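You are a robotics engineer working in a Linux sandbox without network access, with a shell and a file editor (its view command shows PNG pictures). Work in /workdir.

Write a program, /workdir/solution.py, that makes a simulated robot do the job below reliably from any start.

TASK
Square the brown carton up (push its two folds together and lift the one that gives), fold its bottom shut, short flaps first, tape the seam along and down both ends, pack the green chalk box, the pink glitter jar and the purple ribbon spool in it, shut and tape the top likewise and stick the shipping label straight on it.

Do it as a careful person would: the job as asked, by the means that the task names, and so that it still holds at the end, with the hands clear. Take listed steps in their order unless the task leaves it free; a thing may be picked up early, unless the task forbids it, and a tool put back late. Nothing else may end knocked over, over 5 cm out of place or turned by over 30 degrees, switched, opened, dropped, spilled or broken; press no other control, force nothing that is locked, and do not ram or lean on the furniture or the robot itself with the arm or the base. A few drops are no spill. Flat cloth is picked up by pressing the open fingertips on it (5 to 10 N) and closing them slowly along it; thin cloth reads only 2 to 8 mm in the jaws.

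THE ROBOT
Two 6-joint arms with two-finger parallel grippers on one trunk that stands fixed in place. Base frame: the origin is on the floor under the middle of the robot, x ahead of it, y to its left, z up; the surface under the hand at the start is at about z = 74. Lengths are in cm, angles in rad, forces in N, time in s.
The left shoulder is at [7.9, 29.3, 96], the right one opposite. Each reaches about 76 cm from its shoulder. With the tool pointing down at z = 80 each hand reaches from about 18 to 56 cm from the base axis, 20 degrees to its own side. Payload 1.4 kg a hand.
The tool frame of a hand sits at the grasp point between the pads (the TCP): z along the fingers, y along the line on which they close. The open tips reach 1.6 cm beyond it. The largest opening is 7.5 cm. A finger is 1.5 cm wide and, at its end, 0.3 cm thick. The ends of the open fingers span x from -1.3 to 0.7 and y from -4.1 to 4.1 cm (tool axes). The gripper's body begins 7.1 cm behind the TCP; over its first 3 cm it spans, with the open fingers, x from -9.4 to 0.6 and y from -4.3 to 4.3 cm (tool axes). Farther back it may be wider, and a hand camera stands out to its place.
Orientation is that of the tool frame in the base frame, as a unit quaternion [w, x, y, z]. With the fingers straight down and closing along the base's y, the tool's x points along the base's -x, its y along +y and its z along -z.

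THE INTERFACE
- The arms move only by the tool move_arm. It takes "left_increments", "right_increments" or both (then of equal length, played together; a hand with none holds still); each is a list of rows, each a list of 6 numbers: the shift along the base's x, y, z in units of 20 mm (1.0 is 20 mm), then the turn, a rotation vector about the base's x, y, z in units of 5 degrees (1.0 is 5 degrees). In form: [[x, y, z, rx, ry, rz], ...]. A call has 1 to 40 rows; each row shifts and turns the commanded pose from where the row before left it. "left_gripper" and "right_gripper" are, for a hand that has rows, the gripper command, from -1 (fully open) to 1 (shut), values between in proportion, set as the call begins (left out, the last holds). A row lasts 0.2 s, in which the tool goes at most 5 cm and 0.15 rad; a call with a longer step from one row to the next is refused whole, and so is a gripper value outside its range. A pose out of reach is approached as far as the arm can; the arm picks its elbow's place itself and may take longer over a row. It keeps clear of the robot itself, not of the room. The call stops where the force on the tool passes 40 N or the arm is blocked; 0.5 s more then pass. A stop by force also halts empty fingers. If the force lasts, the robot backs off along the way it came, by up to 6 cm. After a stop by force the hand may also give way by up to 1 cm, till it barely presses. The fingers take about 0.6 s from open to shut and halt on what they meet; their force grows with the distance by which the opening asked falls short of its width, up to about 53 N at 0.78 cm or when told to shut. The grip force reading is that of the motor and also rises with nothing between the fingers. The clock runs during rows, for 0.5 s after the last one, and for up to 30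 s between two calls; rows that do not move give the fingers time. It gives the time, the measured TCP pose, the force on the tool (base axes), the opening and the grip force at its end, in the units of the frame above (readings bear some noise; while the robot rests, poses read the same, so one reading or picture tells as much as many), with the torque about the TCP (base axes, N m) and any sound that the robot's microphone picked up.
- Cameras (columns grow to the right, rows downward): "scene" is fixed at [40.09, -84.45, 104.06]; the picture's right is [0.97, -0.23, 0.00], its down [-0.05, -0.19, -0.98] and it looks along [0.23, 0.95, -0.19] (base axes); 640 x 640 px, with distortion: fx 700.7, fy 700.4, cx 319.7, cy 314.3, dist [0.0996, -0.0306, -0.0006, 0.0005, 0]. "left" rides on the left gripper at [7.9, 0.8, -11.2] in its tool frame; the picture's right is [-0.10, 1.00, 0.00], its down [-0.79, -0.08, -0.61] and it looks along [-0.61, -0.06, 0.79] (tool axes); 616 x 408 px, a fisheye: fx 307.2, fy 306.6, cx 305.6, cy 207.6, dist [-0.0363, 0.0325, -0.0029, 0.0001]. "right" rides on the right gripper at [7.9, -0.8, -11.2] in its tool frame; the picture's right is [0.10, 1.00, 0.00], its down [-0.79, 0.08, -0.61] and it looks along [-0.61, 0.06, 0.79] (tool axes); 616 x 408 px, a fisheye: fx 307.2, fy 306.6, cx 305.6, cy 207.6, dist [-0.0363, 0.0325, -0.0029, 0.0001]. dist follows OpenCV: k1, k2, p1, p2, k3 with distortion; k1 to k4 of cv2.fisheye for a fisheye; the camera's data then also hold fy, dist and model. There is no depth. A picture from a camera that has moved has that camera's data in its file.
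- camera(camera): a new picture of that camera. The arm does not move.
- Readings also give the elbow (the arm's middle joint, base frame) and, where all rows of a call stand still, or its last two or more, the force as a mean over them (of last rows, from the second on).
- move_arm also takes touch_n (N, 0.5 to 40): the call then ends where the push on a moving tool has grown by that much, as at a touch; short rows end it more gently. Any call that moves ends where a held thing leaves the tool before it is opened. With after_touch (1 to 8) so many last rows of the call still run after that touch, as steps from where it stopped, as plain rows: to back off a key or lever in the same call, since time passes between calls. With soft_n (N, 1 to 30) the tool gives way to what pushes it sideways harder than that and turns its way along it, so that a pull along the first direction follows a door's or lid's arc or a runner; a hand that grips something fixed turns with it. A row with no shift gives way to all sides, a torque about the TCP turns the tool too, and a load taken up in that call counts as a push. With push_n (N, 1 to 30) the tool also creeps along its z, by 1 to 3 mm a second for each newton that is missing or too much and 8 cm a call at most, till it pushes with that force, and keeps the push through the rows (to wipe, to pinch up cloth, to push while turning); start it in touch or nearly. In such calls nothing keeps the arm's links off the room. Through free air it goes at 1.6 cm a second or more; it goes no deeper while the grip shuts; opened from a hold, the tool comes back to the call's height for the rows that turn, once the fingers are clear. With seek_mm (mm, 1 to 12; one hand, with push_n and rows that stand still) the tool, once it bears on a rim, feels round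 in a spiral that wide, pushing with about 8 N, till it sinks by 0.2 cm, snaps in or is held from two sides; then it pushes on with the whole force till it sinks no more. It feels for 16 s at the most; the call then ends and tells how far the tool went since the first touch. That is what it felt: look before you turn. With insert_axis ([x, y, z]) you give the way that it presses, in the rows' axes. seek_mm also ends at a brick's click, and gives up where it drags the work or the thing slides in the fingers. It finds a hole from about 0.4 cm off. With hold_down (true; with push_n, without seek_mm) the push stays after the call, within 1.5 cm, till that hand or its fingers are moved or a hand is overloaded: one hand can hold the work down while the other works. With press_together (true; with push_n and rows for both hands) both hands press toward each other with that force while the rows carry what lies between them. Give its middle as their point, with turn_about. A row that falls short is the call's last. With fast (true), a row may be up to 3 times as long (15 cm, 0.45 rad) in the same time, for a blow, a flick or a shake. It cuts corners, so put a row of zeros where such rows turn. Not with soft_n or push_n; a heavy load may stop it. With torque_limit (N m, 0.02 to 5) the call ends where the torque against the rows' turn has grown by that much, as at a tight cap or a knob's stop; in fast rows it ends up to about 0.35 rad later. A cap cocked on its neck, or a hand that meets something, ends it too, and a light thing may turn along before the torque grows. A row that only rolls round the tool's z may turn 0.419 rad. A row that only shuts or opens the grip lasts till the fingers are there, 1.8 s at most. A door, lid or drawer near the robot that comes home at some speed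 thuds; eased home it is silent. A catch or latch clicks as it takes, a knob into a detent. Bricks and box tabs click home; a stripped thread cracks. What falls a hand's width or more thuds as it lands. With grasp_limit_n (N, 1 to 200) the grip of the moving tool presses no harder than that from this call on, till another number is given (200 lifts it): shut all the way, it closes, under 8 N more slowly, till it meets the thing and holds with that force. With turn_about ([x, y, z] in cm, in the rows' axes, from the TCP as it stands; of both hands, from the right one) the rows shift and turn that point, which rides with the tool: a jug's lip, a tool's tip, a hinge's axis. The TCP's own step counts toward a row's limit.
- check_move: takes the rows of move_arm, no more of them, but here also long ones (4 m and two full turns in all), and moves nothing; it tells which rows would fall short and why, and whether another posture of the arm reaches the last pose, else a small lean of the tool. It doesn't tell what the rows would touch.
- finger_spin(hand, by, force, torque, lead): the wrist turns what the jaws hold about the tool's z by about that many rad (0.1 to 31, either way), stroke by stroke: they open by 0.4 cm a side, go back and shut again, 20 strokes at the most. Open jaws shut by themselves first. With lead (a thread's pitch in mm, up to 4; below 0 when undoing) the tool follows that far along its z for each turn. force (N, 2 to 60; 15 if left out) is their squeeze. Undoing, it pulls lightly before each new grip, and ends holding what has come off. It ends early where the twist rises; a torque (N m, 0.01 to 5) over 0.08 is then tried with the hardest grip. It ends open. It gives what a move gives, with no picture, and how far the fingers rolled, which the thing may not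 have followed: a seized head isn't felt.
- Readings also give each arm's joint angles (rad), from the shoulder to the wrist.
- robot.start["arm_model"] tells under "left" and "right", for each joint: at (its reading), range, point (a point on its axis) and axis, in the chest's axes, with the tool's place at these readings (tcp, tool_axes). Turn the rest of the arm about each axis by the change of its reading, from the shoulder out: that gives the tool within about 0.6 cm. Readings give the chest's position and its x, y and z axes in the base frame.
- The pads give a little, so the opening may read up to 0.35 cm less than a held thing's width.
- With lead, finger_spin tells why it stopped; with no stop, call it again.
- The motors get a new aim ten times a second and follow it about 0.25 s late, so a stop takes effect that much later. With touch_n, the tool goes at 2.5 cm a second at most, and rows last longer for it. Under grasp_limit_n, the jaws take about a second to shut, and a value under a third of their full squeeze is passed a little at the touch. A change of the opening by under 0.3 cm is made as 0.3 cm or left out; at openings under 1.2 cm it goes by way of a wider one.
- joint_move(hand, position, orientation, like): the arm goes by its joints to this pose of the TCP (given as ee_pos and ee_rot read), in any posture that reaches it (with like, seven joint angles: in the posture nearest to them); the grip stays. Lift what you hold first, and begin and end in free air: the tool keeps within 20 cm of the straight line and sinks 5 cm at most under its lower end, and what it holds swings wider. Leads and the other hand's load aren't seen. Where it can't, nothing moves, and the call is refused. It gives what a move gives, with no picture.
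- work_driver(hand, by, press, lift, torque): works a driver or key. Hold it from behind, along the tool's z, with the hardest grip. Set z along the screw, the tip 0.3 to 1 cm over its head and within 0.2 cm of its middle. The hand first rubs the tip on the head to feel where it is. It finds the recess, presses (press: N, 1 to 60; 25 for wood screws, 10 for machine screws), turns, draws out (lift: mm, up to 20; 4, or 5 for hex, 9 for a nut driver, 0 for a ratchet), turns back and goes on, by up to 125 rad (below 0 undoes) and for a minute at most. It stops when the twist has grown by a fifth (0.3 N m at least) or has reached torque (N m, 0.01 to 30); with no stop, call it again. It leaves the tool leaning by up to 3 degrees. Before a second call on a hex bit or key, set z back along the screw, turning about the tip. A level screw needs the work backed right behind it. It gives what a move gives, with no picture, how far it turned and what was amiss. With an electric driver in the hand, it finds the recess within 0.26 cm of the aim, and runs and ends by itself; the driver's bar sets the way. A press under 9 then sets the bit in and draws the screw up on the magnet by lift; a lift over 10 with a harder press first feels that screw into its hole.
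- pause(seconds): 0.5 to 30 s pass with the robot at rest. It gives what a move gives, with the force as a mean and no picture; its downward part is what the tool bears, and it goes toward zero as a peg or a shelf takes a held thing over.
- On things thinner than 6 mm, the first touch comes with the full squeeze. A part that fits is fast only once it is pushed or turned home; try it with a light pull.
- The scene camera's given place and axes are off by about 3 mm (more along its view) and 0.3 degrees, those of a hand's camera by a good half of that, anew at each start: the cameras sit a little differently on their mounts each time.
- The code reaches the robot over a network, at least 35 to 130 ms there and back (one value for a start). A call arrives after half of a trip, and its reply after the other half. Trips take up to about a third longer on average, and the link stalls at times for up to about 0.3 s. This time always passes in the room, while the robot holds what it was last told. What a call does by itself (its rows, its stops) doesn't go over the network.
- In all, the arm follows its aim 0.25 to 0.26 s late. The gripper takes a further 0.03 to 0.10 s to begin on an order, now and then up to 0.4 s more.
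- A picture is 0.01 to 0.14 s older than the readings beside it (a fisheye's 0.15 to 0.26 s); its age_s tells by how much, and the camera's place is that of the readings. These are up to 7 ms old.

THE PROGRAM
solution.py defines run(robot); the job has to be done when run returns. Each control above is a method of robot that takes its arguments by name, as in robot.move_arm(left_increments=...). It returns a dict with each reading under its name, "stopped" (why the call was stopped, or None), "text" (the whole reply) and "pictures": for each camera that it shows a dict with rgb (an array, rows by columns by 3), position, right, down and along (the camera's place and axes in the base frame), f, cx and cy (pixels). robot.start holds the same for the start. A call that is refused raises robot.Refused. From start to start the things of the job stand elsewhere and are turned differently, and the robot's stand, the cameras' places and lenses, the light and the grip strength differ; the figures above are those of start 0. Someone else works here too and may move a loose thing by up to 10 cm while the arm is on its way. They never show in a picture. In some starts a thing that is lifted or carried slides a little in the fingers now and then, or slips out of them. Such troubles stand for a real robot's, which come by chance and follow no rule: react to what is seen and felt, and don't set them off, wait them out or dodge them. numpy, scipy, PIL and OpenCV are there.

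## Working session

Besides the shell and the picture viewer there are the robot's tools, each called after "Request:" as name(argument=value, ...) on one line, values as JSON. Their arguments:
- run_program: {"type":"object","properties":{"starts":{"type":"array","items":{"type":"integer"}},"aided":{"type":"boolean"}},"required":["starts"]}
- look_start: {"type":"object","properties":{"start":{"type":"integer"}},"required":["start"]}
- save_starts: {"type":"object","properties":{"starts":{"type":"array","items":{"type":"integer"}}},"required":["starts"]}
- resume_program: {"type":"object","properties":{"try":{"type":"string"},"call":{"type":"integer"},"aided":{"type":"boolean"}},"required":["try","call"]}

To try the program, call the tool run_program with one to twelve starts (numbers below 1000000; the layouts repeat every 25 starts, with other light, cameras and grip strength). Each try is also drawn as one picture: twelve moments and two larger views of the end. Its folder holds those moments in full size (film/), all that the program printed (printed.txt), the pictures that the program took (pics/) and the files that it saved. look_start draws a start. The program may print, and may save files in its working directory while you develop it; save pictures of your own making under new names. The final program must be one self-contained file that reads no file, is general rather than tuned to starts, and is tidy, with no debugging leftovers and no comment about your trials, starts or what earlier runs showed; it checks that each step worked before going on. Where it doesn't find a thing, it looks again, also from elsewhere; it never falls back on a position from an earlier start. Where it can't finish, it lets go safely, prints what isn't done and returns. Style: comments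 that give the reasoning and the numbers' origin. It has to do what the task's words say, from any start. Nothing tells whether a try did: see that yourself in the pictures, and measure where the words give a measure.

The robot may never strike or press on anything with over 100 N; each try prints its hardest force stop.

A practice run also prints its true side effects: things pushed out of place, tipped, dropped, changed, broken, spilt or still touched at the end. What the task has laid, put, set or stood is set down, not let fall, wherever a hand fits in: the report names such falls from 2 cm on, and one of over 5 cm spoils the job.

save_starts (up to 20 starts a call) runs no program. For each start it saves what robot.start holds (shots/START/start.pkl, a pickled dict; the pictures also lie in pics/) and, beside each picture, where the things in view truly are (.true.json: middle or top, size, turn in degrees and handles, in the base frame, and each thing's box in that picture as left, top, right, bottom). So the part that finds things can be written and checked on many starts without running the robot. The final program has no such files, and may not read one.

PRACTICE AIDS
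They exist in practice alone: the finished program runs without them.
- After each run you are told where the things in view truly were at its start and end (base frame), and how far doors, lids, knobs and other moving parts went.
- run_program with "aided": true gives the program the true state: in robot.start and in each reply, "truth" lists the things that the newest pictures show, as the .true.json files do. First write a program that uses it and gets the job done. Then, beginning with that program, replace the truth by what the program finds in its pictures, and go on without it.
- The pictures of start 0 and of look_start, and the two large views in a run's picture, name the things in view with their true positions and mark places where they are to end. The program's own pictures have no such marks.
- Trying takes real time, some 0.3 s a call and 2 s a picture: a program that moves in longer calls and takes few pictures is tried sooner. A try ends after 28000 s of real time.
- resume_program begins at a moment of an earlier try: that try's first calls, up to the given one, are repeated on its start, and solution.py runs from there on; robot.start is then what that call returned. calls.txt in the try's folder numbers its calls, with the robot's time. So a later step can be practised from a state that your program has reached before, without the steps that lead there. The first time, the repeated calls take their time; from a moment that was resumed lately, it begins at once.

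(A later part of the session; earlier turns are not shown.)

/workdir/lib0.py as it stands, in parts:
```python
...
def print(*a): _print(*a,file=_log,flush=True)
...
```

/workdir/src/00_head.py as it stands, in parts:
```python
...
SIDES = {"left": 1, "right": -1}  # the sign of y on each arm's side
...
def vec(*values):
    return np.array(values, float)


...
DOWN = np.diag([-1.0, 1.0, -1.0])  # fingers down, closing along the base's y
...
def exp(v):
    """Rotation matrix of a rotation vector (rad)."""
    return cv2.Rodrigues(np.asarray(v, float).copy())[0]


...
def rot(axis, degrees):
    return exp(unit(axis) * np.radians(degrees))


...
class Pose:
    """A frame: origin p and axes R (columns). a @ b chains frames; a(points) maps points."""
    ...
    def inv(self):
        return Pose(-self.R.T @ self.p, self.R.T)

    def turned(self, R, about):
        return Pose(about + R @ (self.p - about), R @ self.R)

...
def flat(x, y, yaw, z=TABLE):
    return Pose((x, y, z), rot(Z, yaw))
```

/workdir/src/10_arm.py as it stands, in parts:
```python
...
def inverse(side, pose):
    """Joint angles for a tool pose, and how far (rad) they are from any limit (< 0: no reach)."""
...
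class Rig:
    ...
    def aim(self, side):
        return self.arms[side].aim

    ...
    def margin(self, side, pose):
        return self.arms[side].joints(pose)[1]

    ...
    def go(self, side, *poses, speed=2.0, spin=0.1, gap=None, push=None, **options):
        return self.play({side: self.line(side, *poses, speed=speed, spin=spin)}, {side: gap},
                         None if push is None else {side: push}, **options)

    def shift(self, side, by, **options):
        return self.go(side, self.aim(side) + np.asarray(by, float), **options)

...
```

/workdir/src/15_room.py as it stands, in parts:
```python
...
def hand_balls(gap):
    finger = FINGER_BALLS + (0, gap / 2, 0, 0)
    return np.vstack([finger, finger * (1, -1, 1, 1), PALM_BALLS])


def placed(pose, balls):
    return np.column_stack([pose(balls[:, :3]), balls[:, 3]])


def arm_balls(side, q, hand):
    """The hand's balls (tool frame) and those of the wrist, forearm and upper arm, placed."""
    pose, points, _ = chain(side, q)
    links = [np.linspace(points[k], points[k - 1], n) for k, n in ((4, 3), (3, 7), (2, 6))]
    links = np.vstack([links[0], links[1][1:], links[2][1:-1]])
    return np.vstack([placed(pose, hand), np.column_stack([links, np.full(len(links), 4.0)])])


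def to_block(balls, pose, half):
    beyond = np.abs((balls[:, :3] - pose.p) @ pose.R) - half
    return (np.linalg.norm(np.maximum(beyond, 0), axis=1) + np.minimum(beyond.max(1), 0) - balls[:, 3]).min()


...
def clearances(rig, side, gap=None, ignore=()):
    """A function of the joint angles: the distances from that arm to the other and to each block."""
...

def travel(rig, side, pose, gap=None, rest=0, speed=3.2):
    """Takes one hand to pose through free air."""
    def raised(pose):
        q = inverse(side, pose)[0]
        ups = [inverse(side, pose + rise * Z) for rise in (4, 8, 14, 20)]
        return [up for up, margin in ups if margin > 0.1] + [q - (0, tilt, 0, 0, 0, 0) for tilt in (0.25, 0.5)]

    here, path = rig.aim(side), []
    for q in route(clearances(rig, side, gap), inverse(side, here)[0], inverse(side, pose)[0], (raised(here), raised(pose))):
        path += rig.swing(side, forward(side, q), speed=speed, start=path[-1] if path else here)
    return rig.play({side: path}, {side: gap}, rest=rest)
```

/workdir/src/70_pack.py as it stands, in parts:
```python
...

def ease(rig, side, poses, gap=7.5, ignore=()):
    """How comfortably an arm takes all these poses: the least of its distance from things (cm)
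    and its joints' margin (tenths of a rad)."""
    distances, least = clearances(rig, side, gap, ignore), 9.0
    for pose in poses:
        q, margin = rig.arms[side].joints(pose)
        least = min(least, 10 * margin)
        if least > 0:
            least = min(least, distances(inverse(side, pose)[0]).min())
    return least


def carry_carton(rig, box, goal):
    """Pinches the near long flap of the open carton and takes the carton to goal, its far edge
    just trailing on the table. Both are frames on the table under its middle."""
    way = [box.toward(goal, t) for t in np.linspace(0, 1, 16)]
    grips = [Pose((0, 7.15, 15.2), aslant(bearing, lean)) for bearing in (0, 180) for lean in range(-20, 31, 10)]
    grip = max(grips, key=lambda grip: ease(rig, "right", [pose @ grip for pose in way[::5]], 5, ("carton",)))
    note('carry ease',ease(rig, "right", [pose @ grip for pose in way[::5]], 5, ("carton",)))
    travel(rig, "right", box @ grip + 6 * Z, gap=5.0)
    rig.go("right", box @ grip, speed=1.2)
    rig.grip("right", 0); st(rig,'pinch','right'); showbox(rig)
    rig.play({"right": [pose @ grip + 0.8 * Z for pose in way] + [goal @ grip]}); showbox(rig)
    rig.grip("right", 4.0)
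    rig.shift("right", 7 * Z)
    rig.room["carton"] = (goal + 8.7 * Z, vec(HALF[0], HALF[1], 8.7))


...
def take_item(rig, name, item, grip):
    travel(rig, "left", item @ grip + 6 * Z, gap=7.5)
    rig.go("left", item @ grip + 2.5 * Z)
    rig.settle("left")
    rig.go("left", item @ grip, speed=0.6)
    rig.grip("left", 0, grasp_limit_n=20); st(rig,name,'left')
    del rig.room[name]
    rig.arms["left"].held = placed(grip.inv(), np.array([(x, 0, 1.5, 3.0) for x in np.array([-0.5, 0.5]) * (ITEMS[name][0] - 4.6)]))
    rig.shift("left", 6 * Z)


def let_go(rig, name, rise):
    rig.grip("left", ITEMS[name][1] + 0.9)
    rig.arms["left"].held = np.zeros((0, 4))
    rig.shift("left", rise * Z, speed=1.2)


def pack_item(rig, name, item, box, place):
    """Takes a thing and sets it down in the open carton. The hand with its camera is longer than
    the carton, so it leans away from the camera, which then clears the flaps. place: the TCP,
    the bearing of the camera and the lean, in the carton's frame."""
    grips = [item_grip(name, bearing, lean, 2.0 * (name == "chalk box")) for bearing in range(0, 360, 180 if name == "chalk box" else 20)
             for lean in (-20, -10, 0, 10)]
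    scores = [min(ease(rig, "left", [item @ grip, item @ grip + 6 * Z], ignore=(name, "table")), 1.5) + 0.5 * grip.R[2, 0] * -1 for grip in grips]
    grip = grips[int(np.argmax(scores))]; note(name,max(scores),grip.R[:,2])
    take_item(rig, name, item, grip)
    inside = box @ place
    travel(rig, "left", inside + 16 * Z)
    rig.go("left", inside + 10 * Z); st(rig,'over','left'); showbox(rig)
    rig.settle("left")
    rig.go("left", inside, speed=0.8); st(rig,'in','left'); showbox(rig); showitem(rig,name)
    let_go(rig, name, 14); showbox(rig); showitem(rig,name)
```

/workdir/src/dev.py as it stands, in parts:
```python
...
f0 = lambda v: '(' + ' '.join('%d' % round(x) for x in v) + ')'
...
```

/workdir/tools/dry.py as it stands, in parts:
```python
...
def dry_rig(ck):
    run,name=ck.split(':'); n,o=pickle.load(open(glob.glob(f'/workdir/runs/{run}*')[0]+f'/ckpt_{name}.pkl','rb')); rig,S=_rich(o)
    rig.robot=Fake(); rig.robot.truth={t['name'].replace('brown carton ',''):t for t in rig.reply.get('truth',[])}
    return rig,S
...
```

```bash
cd /workdir; python3 - <<'E'
s=open('/workdir/src/15_room.py').read()
s=s.replace('''def travel(rig''','''def eased(rig, side, pose):
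    """pose, leaning toward the shoulder as far as the wrist needs: high up it cannot point down."""
    across = np.cross(pose.p - (6, 30 * SIDES[side], 0), Z)
    leans = (pose.turned(rot(across, angle), pose.p) for angle in range(0, 60, 2))
    return next((lean for lean in leans if rig.margin(side, lean) > 0.08), pose)


def ease(rig, side, poses, gap=7.5, ignore=()):
    """How comfortably an arm takes all these poses: the least of its distance from things (cm)
    and its joints' margin (tenths of a rad)."""
    least = 10 * min(rig.margin(side, pose) for pose in poses)
    if least > 0:
        distances = clearances(rig, side, gap, ignore)
        least = min(least, *(distances(inverse(side, pose)[0]).min() for pose in poses))
    return least


def rise(rig, side, by, **options):
    return rig.go(side, *[eased(rig, side, rig.aim(side) + h * Z) for h in np.linspace(0, by, int(by / 3) + 2)[1:]], **options)


def travel(rig''')
open('/workdir/src/15_room.py','w').write(s)
s=open('/workdir/src/70_pack.py').read()
a=s.index("def ease("); b=s.index("def carry_carton"); s=s[:a]+s[b:]
s=s.replace("Pose((0, 7.15, 15.2)","Pose((-5, 7.15, 15.2)").replace('travel(rig, "right", box @ grip + 6 * Z, gap=5.0)','travel(rig, "right", eased(rig, "right", box @ grip + 6 * Z), gap=5.0)')
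s=s.replace('rig.shift("right", 7 * Z)','rise(rig, "right", 6)').replace('rig.shift("left", 6 * Z)','rise(rig, "left", 6)').replace('travel(rig, "left", item @ grip + 6 * Z, gap=7.5)','travel(rig, "left", eased(rig, "left", item @ grip + 6 * Z), gap=7.5)')
s=s.replace('def let_go(rig, name, rise)','def let_go(rig, name, height)').replace('rig.shift("left", rise * Z, speed=1.2)','rise(rig, "left", height, speed=1.2)')
s=s.replace('''    travel(rig, "left", inside + 16 * Z)
    rig.go("left", inside + 10 * Z); st''','''    way = [eased(rig, "left", inside + h * Z) for h in (18, 14, 11, 8, 5, 2, 0)]
    travel(rig, "left", way[0])
    rig.go("left", way[1]); st''').replace('rig.go("left", inside, speed=0.8)','rig.go("left", *way[2:], speed=0.8)').replace("let_go(rig, name, 14)","let_go(rig, name, 16)")
open('/workdir/src/70_pack.py','w').write(s)
E
cat > /tmp/s6.py <<'E'
exec(open('/workdir/tools/dry.py').read())
from scipy.optimize import minimize
rig,S=dry_rig('057:upright')
for a in rig.arms.values(): a.error*=0
WL=[]
for g in (1,-1):
    WL+= [(Pose((11.0*g,0,8.45)),vec(1,9,8.45)),(Pose((0,8*g,8.65)),vec(12,1,8.65))]
def pose(u,x,y,z): return Pose((x,y,z),exp(np.radians([u[1],u[2],0]))@rot(Z,u[0])@DOWN)
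hb=hand_balls(6.0)
def score(W,u,x,y,z):
    out=[]
    for h in (0,3,6,9,12):
        P=eased(rig,'left',W@pose(u,x,y,z+h)); q,m=inverse('left',P)
        b=placed(W.inv(),arm_balls('left',q,hb)[:-8]); out.append(min(to_block(b,*w) for w in WL))
    return np.array(out)
def best(W,x,y,z):
    a,t=(0,20) if x<0 else (180,-18)
    f=lambda u:-score(W,u,x,y,z).min()+0.002*abs(u[1])+.002*abs(u[2])
    r=minimize(f,[a,0,t],method='Nelder-Mead',options=dict(maxfev=60,initial_simplex=np.array([a,0,t])+np.r_[[[0,0,0]],np.eye(3)*8]))
    return '%4.1f'%score(W,r.x,x,y,z).min()+f0(r.x)
for w in ((42,-4,50),(41,-1,50),(42,-4,65),(41,-1,65)):
    print(w,*[best(flat(*w),*t) for t in ((-6,0,5.6),(-6,-1,5.6),(3.3,-1.5,6.2),(3.3,1,6.2),(7,1.5,5.5),(7,-1.5,5.5),(6.5,0,5.5))])
E
python3 /tmp/s6.py
```

```text
(42, -4, 50)  1.3(0 0 23)  1.2(2 -11 23)  1.1(176 -15 -14)  0.7(188 9 -8)  0.5(195 4 -14)  0.7(171 -9 -7)  1.3(180 0 -24)
(41, -1, 50)  1.3(0 0 23)  1.2(2 -11 23)  1.1(176 -15 -14)  1.1(184 8 -12)  0.8(187 10 -20)  0.7(171 -9 -7)  1.3(180 0 -24)
(42, -4, 65)  1.3(0 0 23)  1.2(2 -11 23)  0.4(175 8 -25)  0.4(185 1 -7)  0.5(194 4 -4)  0.7(171 -9 -7)  1.1(179 7 -23)
(41, -1, 65)  1.3(0 0 23)  1.2(2 -11 23)  1.1(176 -15 -14)  0.8(185 13 -11)  0.6(189 7 -14)  0.7(171 -9 -7)  1.3(180 0 -24)
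```

```bash
cd /workdir && ls && wc -l src/*.py && cat exp.py && cat /tmp/d.py
```

```text
build.py
exp.py
lib0.py
pics
runs
shots
solution.py
src
start0
tools
view
  106 src/00_head.py
  261 src/10_arm.py
  128 src/15_room.py
   86 src/20_view.py
  126 src/30_calib.py
   93 src/40_box.py
   88 src/50_flaps.py
  101 src/60_tape.py
   66 src/70_pack.py
  112 src/dev.py
 1167 total
def body(rig,A,I):
    for k in ('chalk','jar','spool'): del rig.room[k]
    for n in ITEMS: rig.room[n]=item_block(n,I[n])
    rig.room['carton']=(A+8.7*Z,vec(HALF[0],HALF[1],8.7))
    travel(rig,'left',PARK['left']); B=flat(42,-4,50)
    carry_carton(rig,A,B); travel(rig,'right',PARK['right']); b=showbox(rig,'','scene')
    if b: B=flat(*b.p[:2],heading(b.R[:,0]))
    checkpoint('packing',rig)
    def place(x,y,z,a,s,t): return Pose((x,y,z),exp(np.radians([s,t,0]))@rot(Z,a)@DOWN)
    pack_item(rig,'chalk box',I['chalk box'],B,place(-6,0,5.6,0,0,22))
    pack_item(rig,'glitter jar',I['glitter jar'],B,place(3.3,-1.5,6.2,178,-14,-15))
    n='ribbon spool'
    best=max(((ease(rig,'left',[I[n]@item_grip(n,b,l),I[n]@item_grip(n,b,l)+6*Z],ignore=(n,'table'))-l/400,b,l) for b in range(0,360,10) for l in range(30,56,5))); note(best)
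    checkpoint('packed',rig)
def experiment(robot):
    rig,S=restore(robot); b=showbox(rig,'','scene'); body(rig,flat(*b.p[:2],heading(b.R[:,0])),{n:titem(rig,n) for n in ITEMS})
exec(open('/workdir/tools/dry.py').read()); exec(open('/workdir/exp.py').read())
def showitem(*a): pass
rig,S=dry_rig('057:upright')
body(rig,flat(48.6,-13.7,131),{'chalk box':flat(44,24,86),'glitter jar':flat(37,15,0),'ribbon spool':flat(65.7,1,0)})
```

```bash
cd /workdir && cat src/00_head.py src/10_arm.py
```

```text
"""Square, tape, pack, seal and label a shipping carton with two soft arms."""
import cv2
import numpy as np
from scipy.ndimage import gaussian_filter, map_coordinates
from scipy.optimize import least_squares
from scipy.spatial.distance import cdist
from scipy.spatial.transform import Rotation

TABLE = 74.0  # height of the work top, cm
SIDES = {"left": 1, "right": -1}  # the sign of y on each arm's side
OTHER = {"left": "right", "right": "left"}


class Trouble(Exception):
    """A step did not work and could not be made good."""


# ---------------------------------------------------------------- geometry

def vec(*values):
    return np.array(values, float)


X, Y, Z = np.eye(3)
DOWN = np.diag([-1.0, 1.0, -1.0])  # fingers down, closing along the base's y


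def unit(v):
    v = np.asarray(v, float)
    return v / np.linalg.norm(v)


def exp(v):
    """Rotation matrix of a rotation vector (rad)."""
    return cv2.Rodrigues(np.asarray(v, float).copy())[0]


def log(R):
    return Rotation.from_matrix(R).as_rotvec()


def rot(axis, degrees):
    return exp(unit(axis) * np.radians(degrees))


def sind(degrees):
    return np.sin(np.radians(degrees))


def cosd(degrees):
    return np.cos(np.radians(degrees))


def heading(v):
    return np.degrees(np.arctan2(v[1], v[0]))


def wrap(degrees, period=360.0):
    return (degrees + period / 2) % period - period / 2


def axes(z, x=None, y=None):
    """Tool orientation with the fingers along z, and x (or y) as near as can be to the one given."""
    z = unit(z)
    if x is not None:
        x = unit(x - z * (x @ z))
        return np.column_stack([x, np.cross(z, x), z])
    y = unit(y - z * (y @ z))
    return np.column_stack([np.cross(y, z), y, z])


class Pose:
    """A frame: origin p and axes R (columns). a @ b chains frames; a(points) maps points."""

    def __init__(self, p=(0, 0, 0), R=np.eye(3)):
        self.p, self.R = np.array(p, float), np.array(R, float)

    def __matmul__(self, other):
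        return Pose(self(other.p), self.R @ other.R)

    def __call__(self, points):
        return np.asarray(points, float) @ self.R.T + self.p

    def __add__(self, shift):
        return Pose(self.p + shift, self.R)

    def inv(self):
        return Pose(-self.R.T @ self.p, self.R.T)

    def turned(self, R, about):
        return Pose(about + R @ (self.p - about), R @ self.R)

    def toward(self, other, t):
        return Pose(self.p + t * (other.p - self.p), exp(t * log(other.R @ self.R.T)) @ self.R)


TIP = vec(-0.1, 0, 1.6)  # middle of the shut fingertips in the tool frame


def tip_at(point, R, tip=TIP):
    """The tool pose that has its fingertips (or another point of it) at point."""
    return Pose(point - R @ tip, R)


def flat(x, y, yaw, z=TABLE):
    return Pose((x, y, z), rot(Z, yaw))


# ---------------------------------------------------------------- the arms
# Link lengths and joint ranges are those of robot.start["arm_model"], reduced to
# the six joints that move: turret, shoulder, elbow, wrist pitch, wrist swing, roll.

UPPER, FORE, FORE_BEND = 26.4, np.hypot(24.5, 6.0), np.arctan2(6.0, 24.5)
WRIST, HAND, HAND_SIDE = 7.4, 16.63, 4.4
LOW = vec(-2.583, -1.536, 0.035, -1.536, 0.035, -2.059)
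HIGH = vec(3.019, 2.059, 3.054, 1.536, 3.107, 2.059)
AHEAD = np.array([[0, 0, 1.0], [0, 1, 0], [-1, 0, 0]])  # the tool with a straight wrist
# The servos act as springs (N m/rad: force reading against lag) with dry friction
# (N m: lag at rest times stiffness). Both are fed forward.
STIFFNESS = vec(80, 80, 80, 10, 10, 10)
FRICTION = vec(0.33, 1.05, 0.8, 0.105, 0.095, 0.07)
# Beyond the encoders the links bend (rad per N m) and have a little play (rad).
BENDING = np.radians([0.1, 0.11, 0.06, 0.45, 0.45, 0.45])
PLAY = np.radians([0.16, 0.04, 0.04, 0.03, 0.07, 0.0])
CAMERA = vec(7.9, 0, -11.2)  # about where a hand's camera sits in the tool frame


def inverse(side, pose):
    """Joint angles for a tool pose, and how far (rad) they are from any limit (< 0: no reach)."""
    g, R = SIDES[side], pose.R
    w = pose.p - HAND * R[:, 2] - HAND_SIDE * R[:, 0] - (6, 30 * g, 96)
    turret = np.arctan2(w[1], w[0])
    c, s = np.cos(turret), np.sin(turret)
    M = np.array([[c, s, 0], [-s, c, 0], [0, 0, 1]]) @ R @ AHEAD.T
    swing, roll = np.arcsin(np.clip(M[1, 0], -1, 1)), np.arctan2(-M[1, 2], M[1, 1])
    pitch = (np.arctan2(-M[2, 0], M[0, 0]) + np.pi / 2) % (2 * np.pi) - np.pi / 2
    r, h = np.hypot(w[0], w[1]) - 2 - WRIST * np.cos(pitch), w[2] + WRIST * np.sin(pitch)
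    span = np.hypot(r, h)
    bend = np.arccos(np.clip((span ** 2 - UPPER ** 2 - FORE ** 2) / (2 * UPPER * FORE), -1, 1))
    shoulder = np.arctan2(r, h) - np.arctan2(FORE * np.sin(bend), UPPER + FORE * np.cos(bend))
    elbow = bend + FORE_BEND
    q = vec(-g * turret, shoulder, elbow, pitch + np.pi / 2 - shoulder - elbow,
            np.pi / 2 + g * swing, -g * roll)
    return q, min((q - LOW).min(), (HIGH - q).min(), (UPPER + FORE - span) / 10)


def chain(side, q):
    """The tool pose, and a point on each joint's axis and its direction."""
    g = SIDES[side]
    out, across = vec(np.cos(q[0]), -g * np.sin(q[0]), 0), vec(g * np.sin(q[0]), np.cos(q[0]), 0)
    base = vec(6, 30 * g, 96)
    shoulder = base + 2 * out
    elbow = shoulder + UPPER * (np.sin(q[1]) * out + np.cos(q[1]) * Z)
    lean = q[1] + q[2] - FORE_BEND
    wrist = elbow + FORE * (np.sin(lean) * out + np.cos(lean) * Z)
    lean = q[1] + q[2] + q[3]
    ahead = np.sin(lean) * out + np.cos(lean) * Z
    up = np.cross(ahead, across)
    hub = wrist + WRIST * ahead
    z = np.sin(q[4]) * ahead - g * np.cos(q[4]) * across
    y0 = np.cross(up, z)
    x, y = -np.cos(q[5]) * up - g * np.sin(q[5]) * y0, np.cos(q[5]) * y0 - g * np.sin(q[5]) * up
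    pose = Pose(hub + HAND * z + HAND_SIDE * x, np.column_stack([x, y, z]))
    return (pose, np.array([base, shoulder, elbow, wrist, hub, hub]),
            np.array([-g * Z, across, across, across, g * up, -g * z]))


def forward(side, q):
    return chain(side, q)[0]


def torques(side, q, force, point):
    """Joint torques (N m) of a force (N, base axes) at a point of the tool (tool frame)."""
    pose, points, directions = chain(side, q)
    return (np.cross(pose(point) - points, force) * directions).sum(1) / 100


def own_weight(side, q):
    """Joint torques of the arm's own weight; rough masses, as they only scale BENDING."""
    pose, points, directions = chain(side, q)
    places = [points[1:3].mean(0), points[2:4].mean(0), points[3:5].mean(0), points[4],
              points[4] + 7 * pose.R[:, 2]]
    total = np.zeros(6)
    for carried_by, mass, place in zip((2, 3, 4, 4, 6), (1.4, 1.0, 0.45, 0.35, 0.75), places):
        moment = (np.cross(place - points, -9.81 * mass * Z) * directions).sum(1) / 100
        total[:carried_by] += moment[:carried_by]
    return total


class Arm:
    """One arm: what it is told, where it is meant to be, and how its readings err."""

    def __init__(self, side):
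        self.side = side
        self.error = np.zeros(15)  # joint zeros (rad), hand mount (cm, rad), arm's foot (cm)
        self.told = None  # the robot's commanded pose
        self.aim = None  # where the tool is truly meant to be
        self.read = None  # joint readings at the last reply
        self.way = np.zeros(6)  # way in which each joint last went, -1 to 1
        self.trim = np.zeros(6)  # what settling has added to the joint commands
        self.weight, self.weight_at = 0.0, np.zeros(3)  # N, and its place in the tool frame
        self.held = np.zeros((0, 4))  # balls (tool frame) round what the hand carries
        self.push, self.push_at = np.zeros(3), TIP  # force that the tool is to exert

    def load(self, q, push):
        return (torques(self.side, q, -self.weight * Z, self.weight_at)
                - torques(self.side, q, push, self.push_at))

    def flex(self, q, push):
        return BENDING * (own_weight(self.side, q) + self.load(q, push)) - PLAY * self.way

    def true_pose(self, q, flex, error=None):
        e = self.error if error is None else error
        return forward(self.side, q + e[:6] + flex) @ Pose(e[6:9], exp(e[9:12])) + e[12:]

    def where(self):
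        return self.true_pose(self.read, self.flex(self.read, self.push))

    def joints(self, pose, push=None):
        """The readings at which the tool is truly at pose, and their margin to the limits."""
        e = self.error
        q, margin = inverse(self.side, (pose + -e[12:]) @ Pose(e[6:9], exp(e[9:12])).inv())
        reach = margin if q[2] < FORE_BEND + 0.6 else 1.0
        q = q - e[:6] - self.flex(q, self.push if push is None else push)
        return q, min(reach, (q - LOW).min(), (HIGH - q).min())

    def command(self, q, push):
        """Joint commands that hold the readings q against friction and load."""
        return q + self.trim + (FRICTION * self.way - self.load(q, push)) / STIFFNESS


class Rig:
    """Moves both arms in true coordinates."""

    def __init__(self, robot):
        self.robot = robot
        self.arms = {side: Arm(side) for side in SIDES}
        self.room = {}  # name -> (pose, half sizes) of the things on the table
        self.take(robot.start)
        for side, arm in self.arms.items():
            arm.told, arm.aim = self.reading(side), arm.where()

    def reading(self, side):
        w, x, y, z = self.reply[side + "_ee_rot"]
        return Pose(self.reply[side + "_ee_pos"], Rotation.from_quat([x, y, z, w]).as_matrix())

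    def take(self, reply):
        self.reply = reply
        for side, arm in self.arms.items():
            arm.read = inverse(side, self.reading(side))[0]

    def where(self, side):
        return self.arms[side].where()

    def aim(self, side):
        return self.arms[side].aim

    def gap(self, side):
        return self.reply[side + "_finger_gap"]

    def margin(self, side, pose):
        return self.arms[side].joints(pose)[1]

    def play(self, paths, gaps=None, pushes=None, rest=0, **options):
        """Runs paths (side -> a pose for each row). gaps: jaw openings, cm. pushes: forces that
        the tools are to exert by the last row. Returns None, or why the robot stopped short."""
        count = max(len(path) for path in paths.values())
        told = {}
        for side, path in paths.items():
            arm = self.arms[side]
            first, last = arm.push, np.asarray((pushes or {}).get(side, arm.push), float)
            before, told[side] = arm.joints(arm.aim)[0], []
            for k in range(count + rest):
                push = first + (last - first) * min(1, (k + 1) / count)
                q = arm.joints(path[min(k, len(path) - 1)], push)[0]
                arm.way = np.clip(arm.way + (q - before) / 0.002, -1, 1)
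                before = q
                told[side].append(forward(side, np.clip(arm.command(q, push), LOW + 0.015, HIGH - 0.015)))
            arm.aim, arm.push = path[-1], last
        return self.send(told, gaps, **options)

    def send(self, told, gaps=None, **options):
        rows = {side: [] for side in told}
        for poses in zip(*told.values()):
            steps = {}
            for side, pose in zip(told, poses):
                arm = self.arms[side]
                steps[side] = np.r_[pose.p - arm.told.p, log(pose.R @ arm.told.R.T)]
                arm.told = pose
            # A row may go 5 cm and 0.15 rad at most; longer ones are split.
            parts = max(int(max(np.linalg.norm(s[:3]) / 4.9, np.linalg.norm(s[3:]) / 0.148)) + 1
                        for s in steps.values())
            for side, step in steps.items():
                rows[side] += [(np.r_[step[:3] / 2, np.degrees(step[3:]) / 5] / parts).tolist()] * parts
        for first in range(0, len(rows[side]), 40):
            call = dict(options)
            for side in told:
                call[side + "_increments"] = rows[side][first:first + 40]
                if gaps and gaps.get(side) is not None:
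                    call[side + "_gripper"] = float(np.clip(1 - 2 * gaps[side] / 7.5, -1, 1))
            self.take(self.robot.move_arm(**call))
            why = self.reply["stopped"] or " ".join(
                str(text) for name, text in self.reply.items() if "out of reach" in name)
            if why:
                # The robot has moved its commanded pose back to the tool.
                for side in told:
                    arm = self.arms[side]
                    arm.told, arm.trim, arm.way = self.reading(side), np.zeros(6), np.zeros(6)
                    arm.aim = arm.where()
                return why
        return None

    def line(self, side, *poses, speed=2.0, spin=0.1, start=None):
        """Straight path through poses, at speed cm and spin rad a row."""
        path, a = [], start or self.aim(side)
        for b in poses:
            n = int(np.ceil(max(np.linalg.norm(b.p - a.p) / speed, np.linalg.norm(log(b.R @ a.R.T)) / spin, 1)))
            path += [a.toward(b, k / n) for k in range(1, n + 1)]
            a = b
        return path

    def swing(self, side, pose, speed=3.5, spin=0.13, start=None):
        """Path on which the joints turn evenly: it never leaves their ranges."""
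        a, b = inverse(side, start or self.aim(side))[0], inverse(side, pose)[0]
        fine = [forward(side, a + (b - a) * t) for t in np.linspace(0, 1, 9)]
        n = 8 * max(max(np.linalg.norm(v.p - u.p) / speed, np.linalg.norm(log(v.R @ u.R.T)) / spin)
                    for u, v in zip(fine, fine[1:]))
        n = max(1, int(np.ceil(n)))
        return [forward(side, a + (b - a) * k / n) for k in range(1, n)] + [pose]

    def go(self, side, *poses, speed=2.0, spin=0.1, gap=None, push=None, **options):
        return self.play({side: self.line(side, *poses, speed=speed, spin=spin)}, {side: gap},
                         None if push is None else {side: push}, **options)

    def shift(self, side, by, **options):
        return self.go(side, self.aim(side) + np.asarray(by, float), **options)

    def grip(self, side, gap, **options):
        return self.play({side: [self.aim(side)]}, {side: gap}, rest=2, **options)

    def lag(self, side, point=TIP):
        """How far a point of the tool is from where it is meant to be."""
        return self.where(side)(point) - self.aim(side)(point)

    def settle(self, *sides, within=0.12, point=TIP, tries=3):
        """In free air: trims the joint commands till the tools are where they are meant to be."""
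        for _ in range(tries):
            told = {}
            for side in sides:
                if np.linalg.norm(self.lag(side, point)) > within:
                    arm = self.arms[side]
                    q = arm.joints(arm.aim)[0]
                    miss = q - arm.read
                    way = np.where(np.abs(miss) > 0.0015, np.sign(miss), arm.way)
                    # A joint that must go on is told to go farther; one that must turn back
                    # has its friction fed the other way, and keeps half of what it overshot.
                    arm.trim += np.where(np.abs(miss) > 0.0015, np.where(way * arm.way > 0, 1.0, 0.3), 0) * miss
                    arm.way = way
                    told[side] = [forward(side, np.clip(arm.command(q, arm.push), LOW + 0.015, HIGH - 0.015))] * 2
            if not told:
                break
            self.send(told)

    def look(self, name):
        """A picture, with a hand camera's place made good by the arm's calibration."""
        picture = self.robot.camera(camera=name)["pictures"][name]
        return View(picture, self.arms.get(name), self.reading(name) if name in SIDES else None)
```

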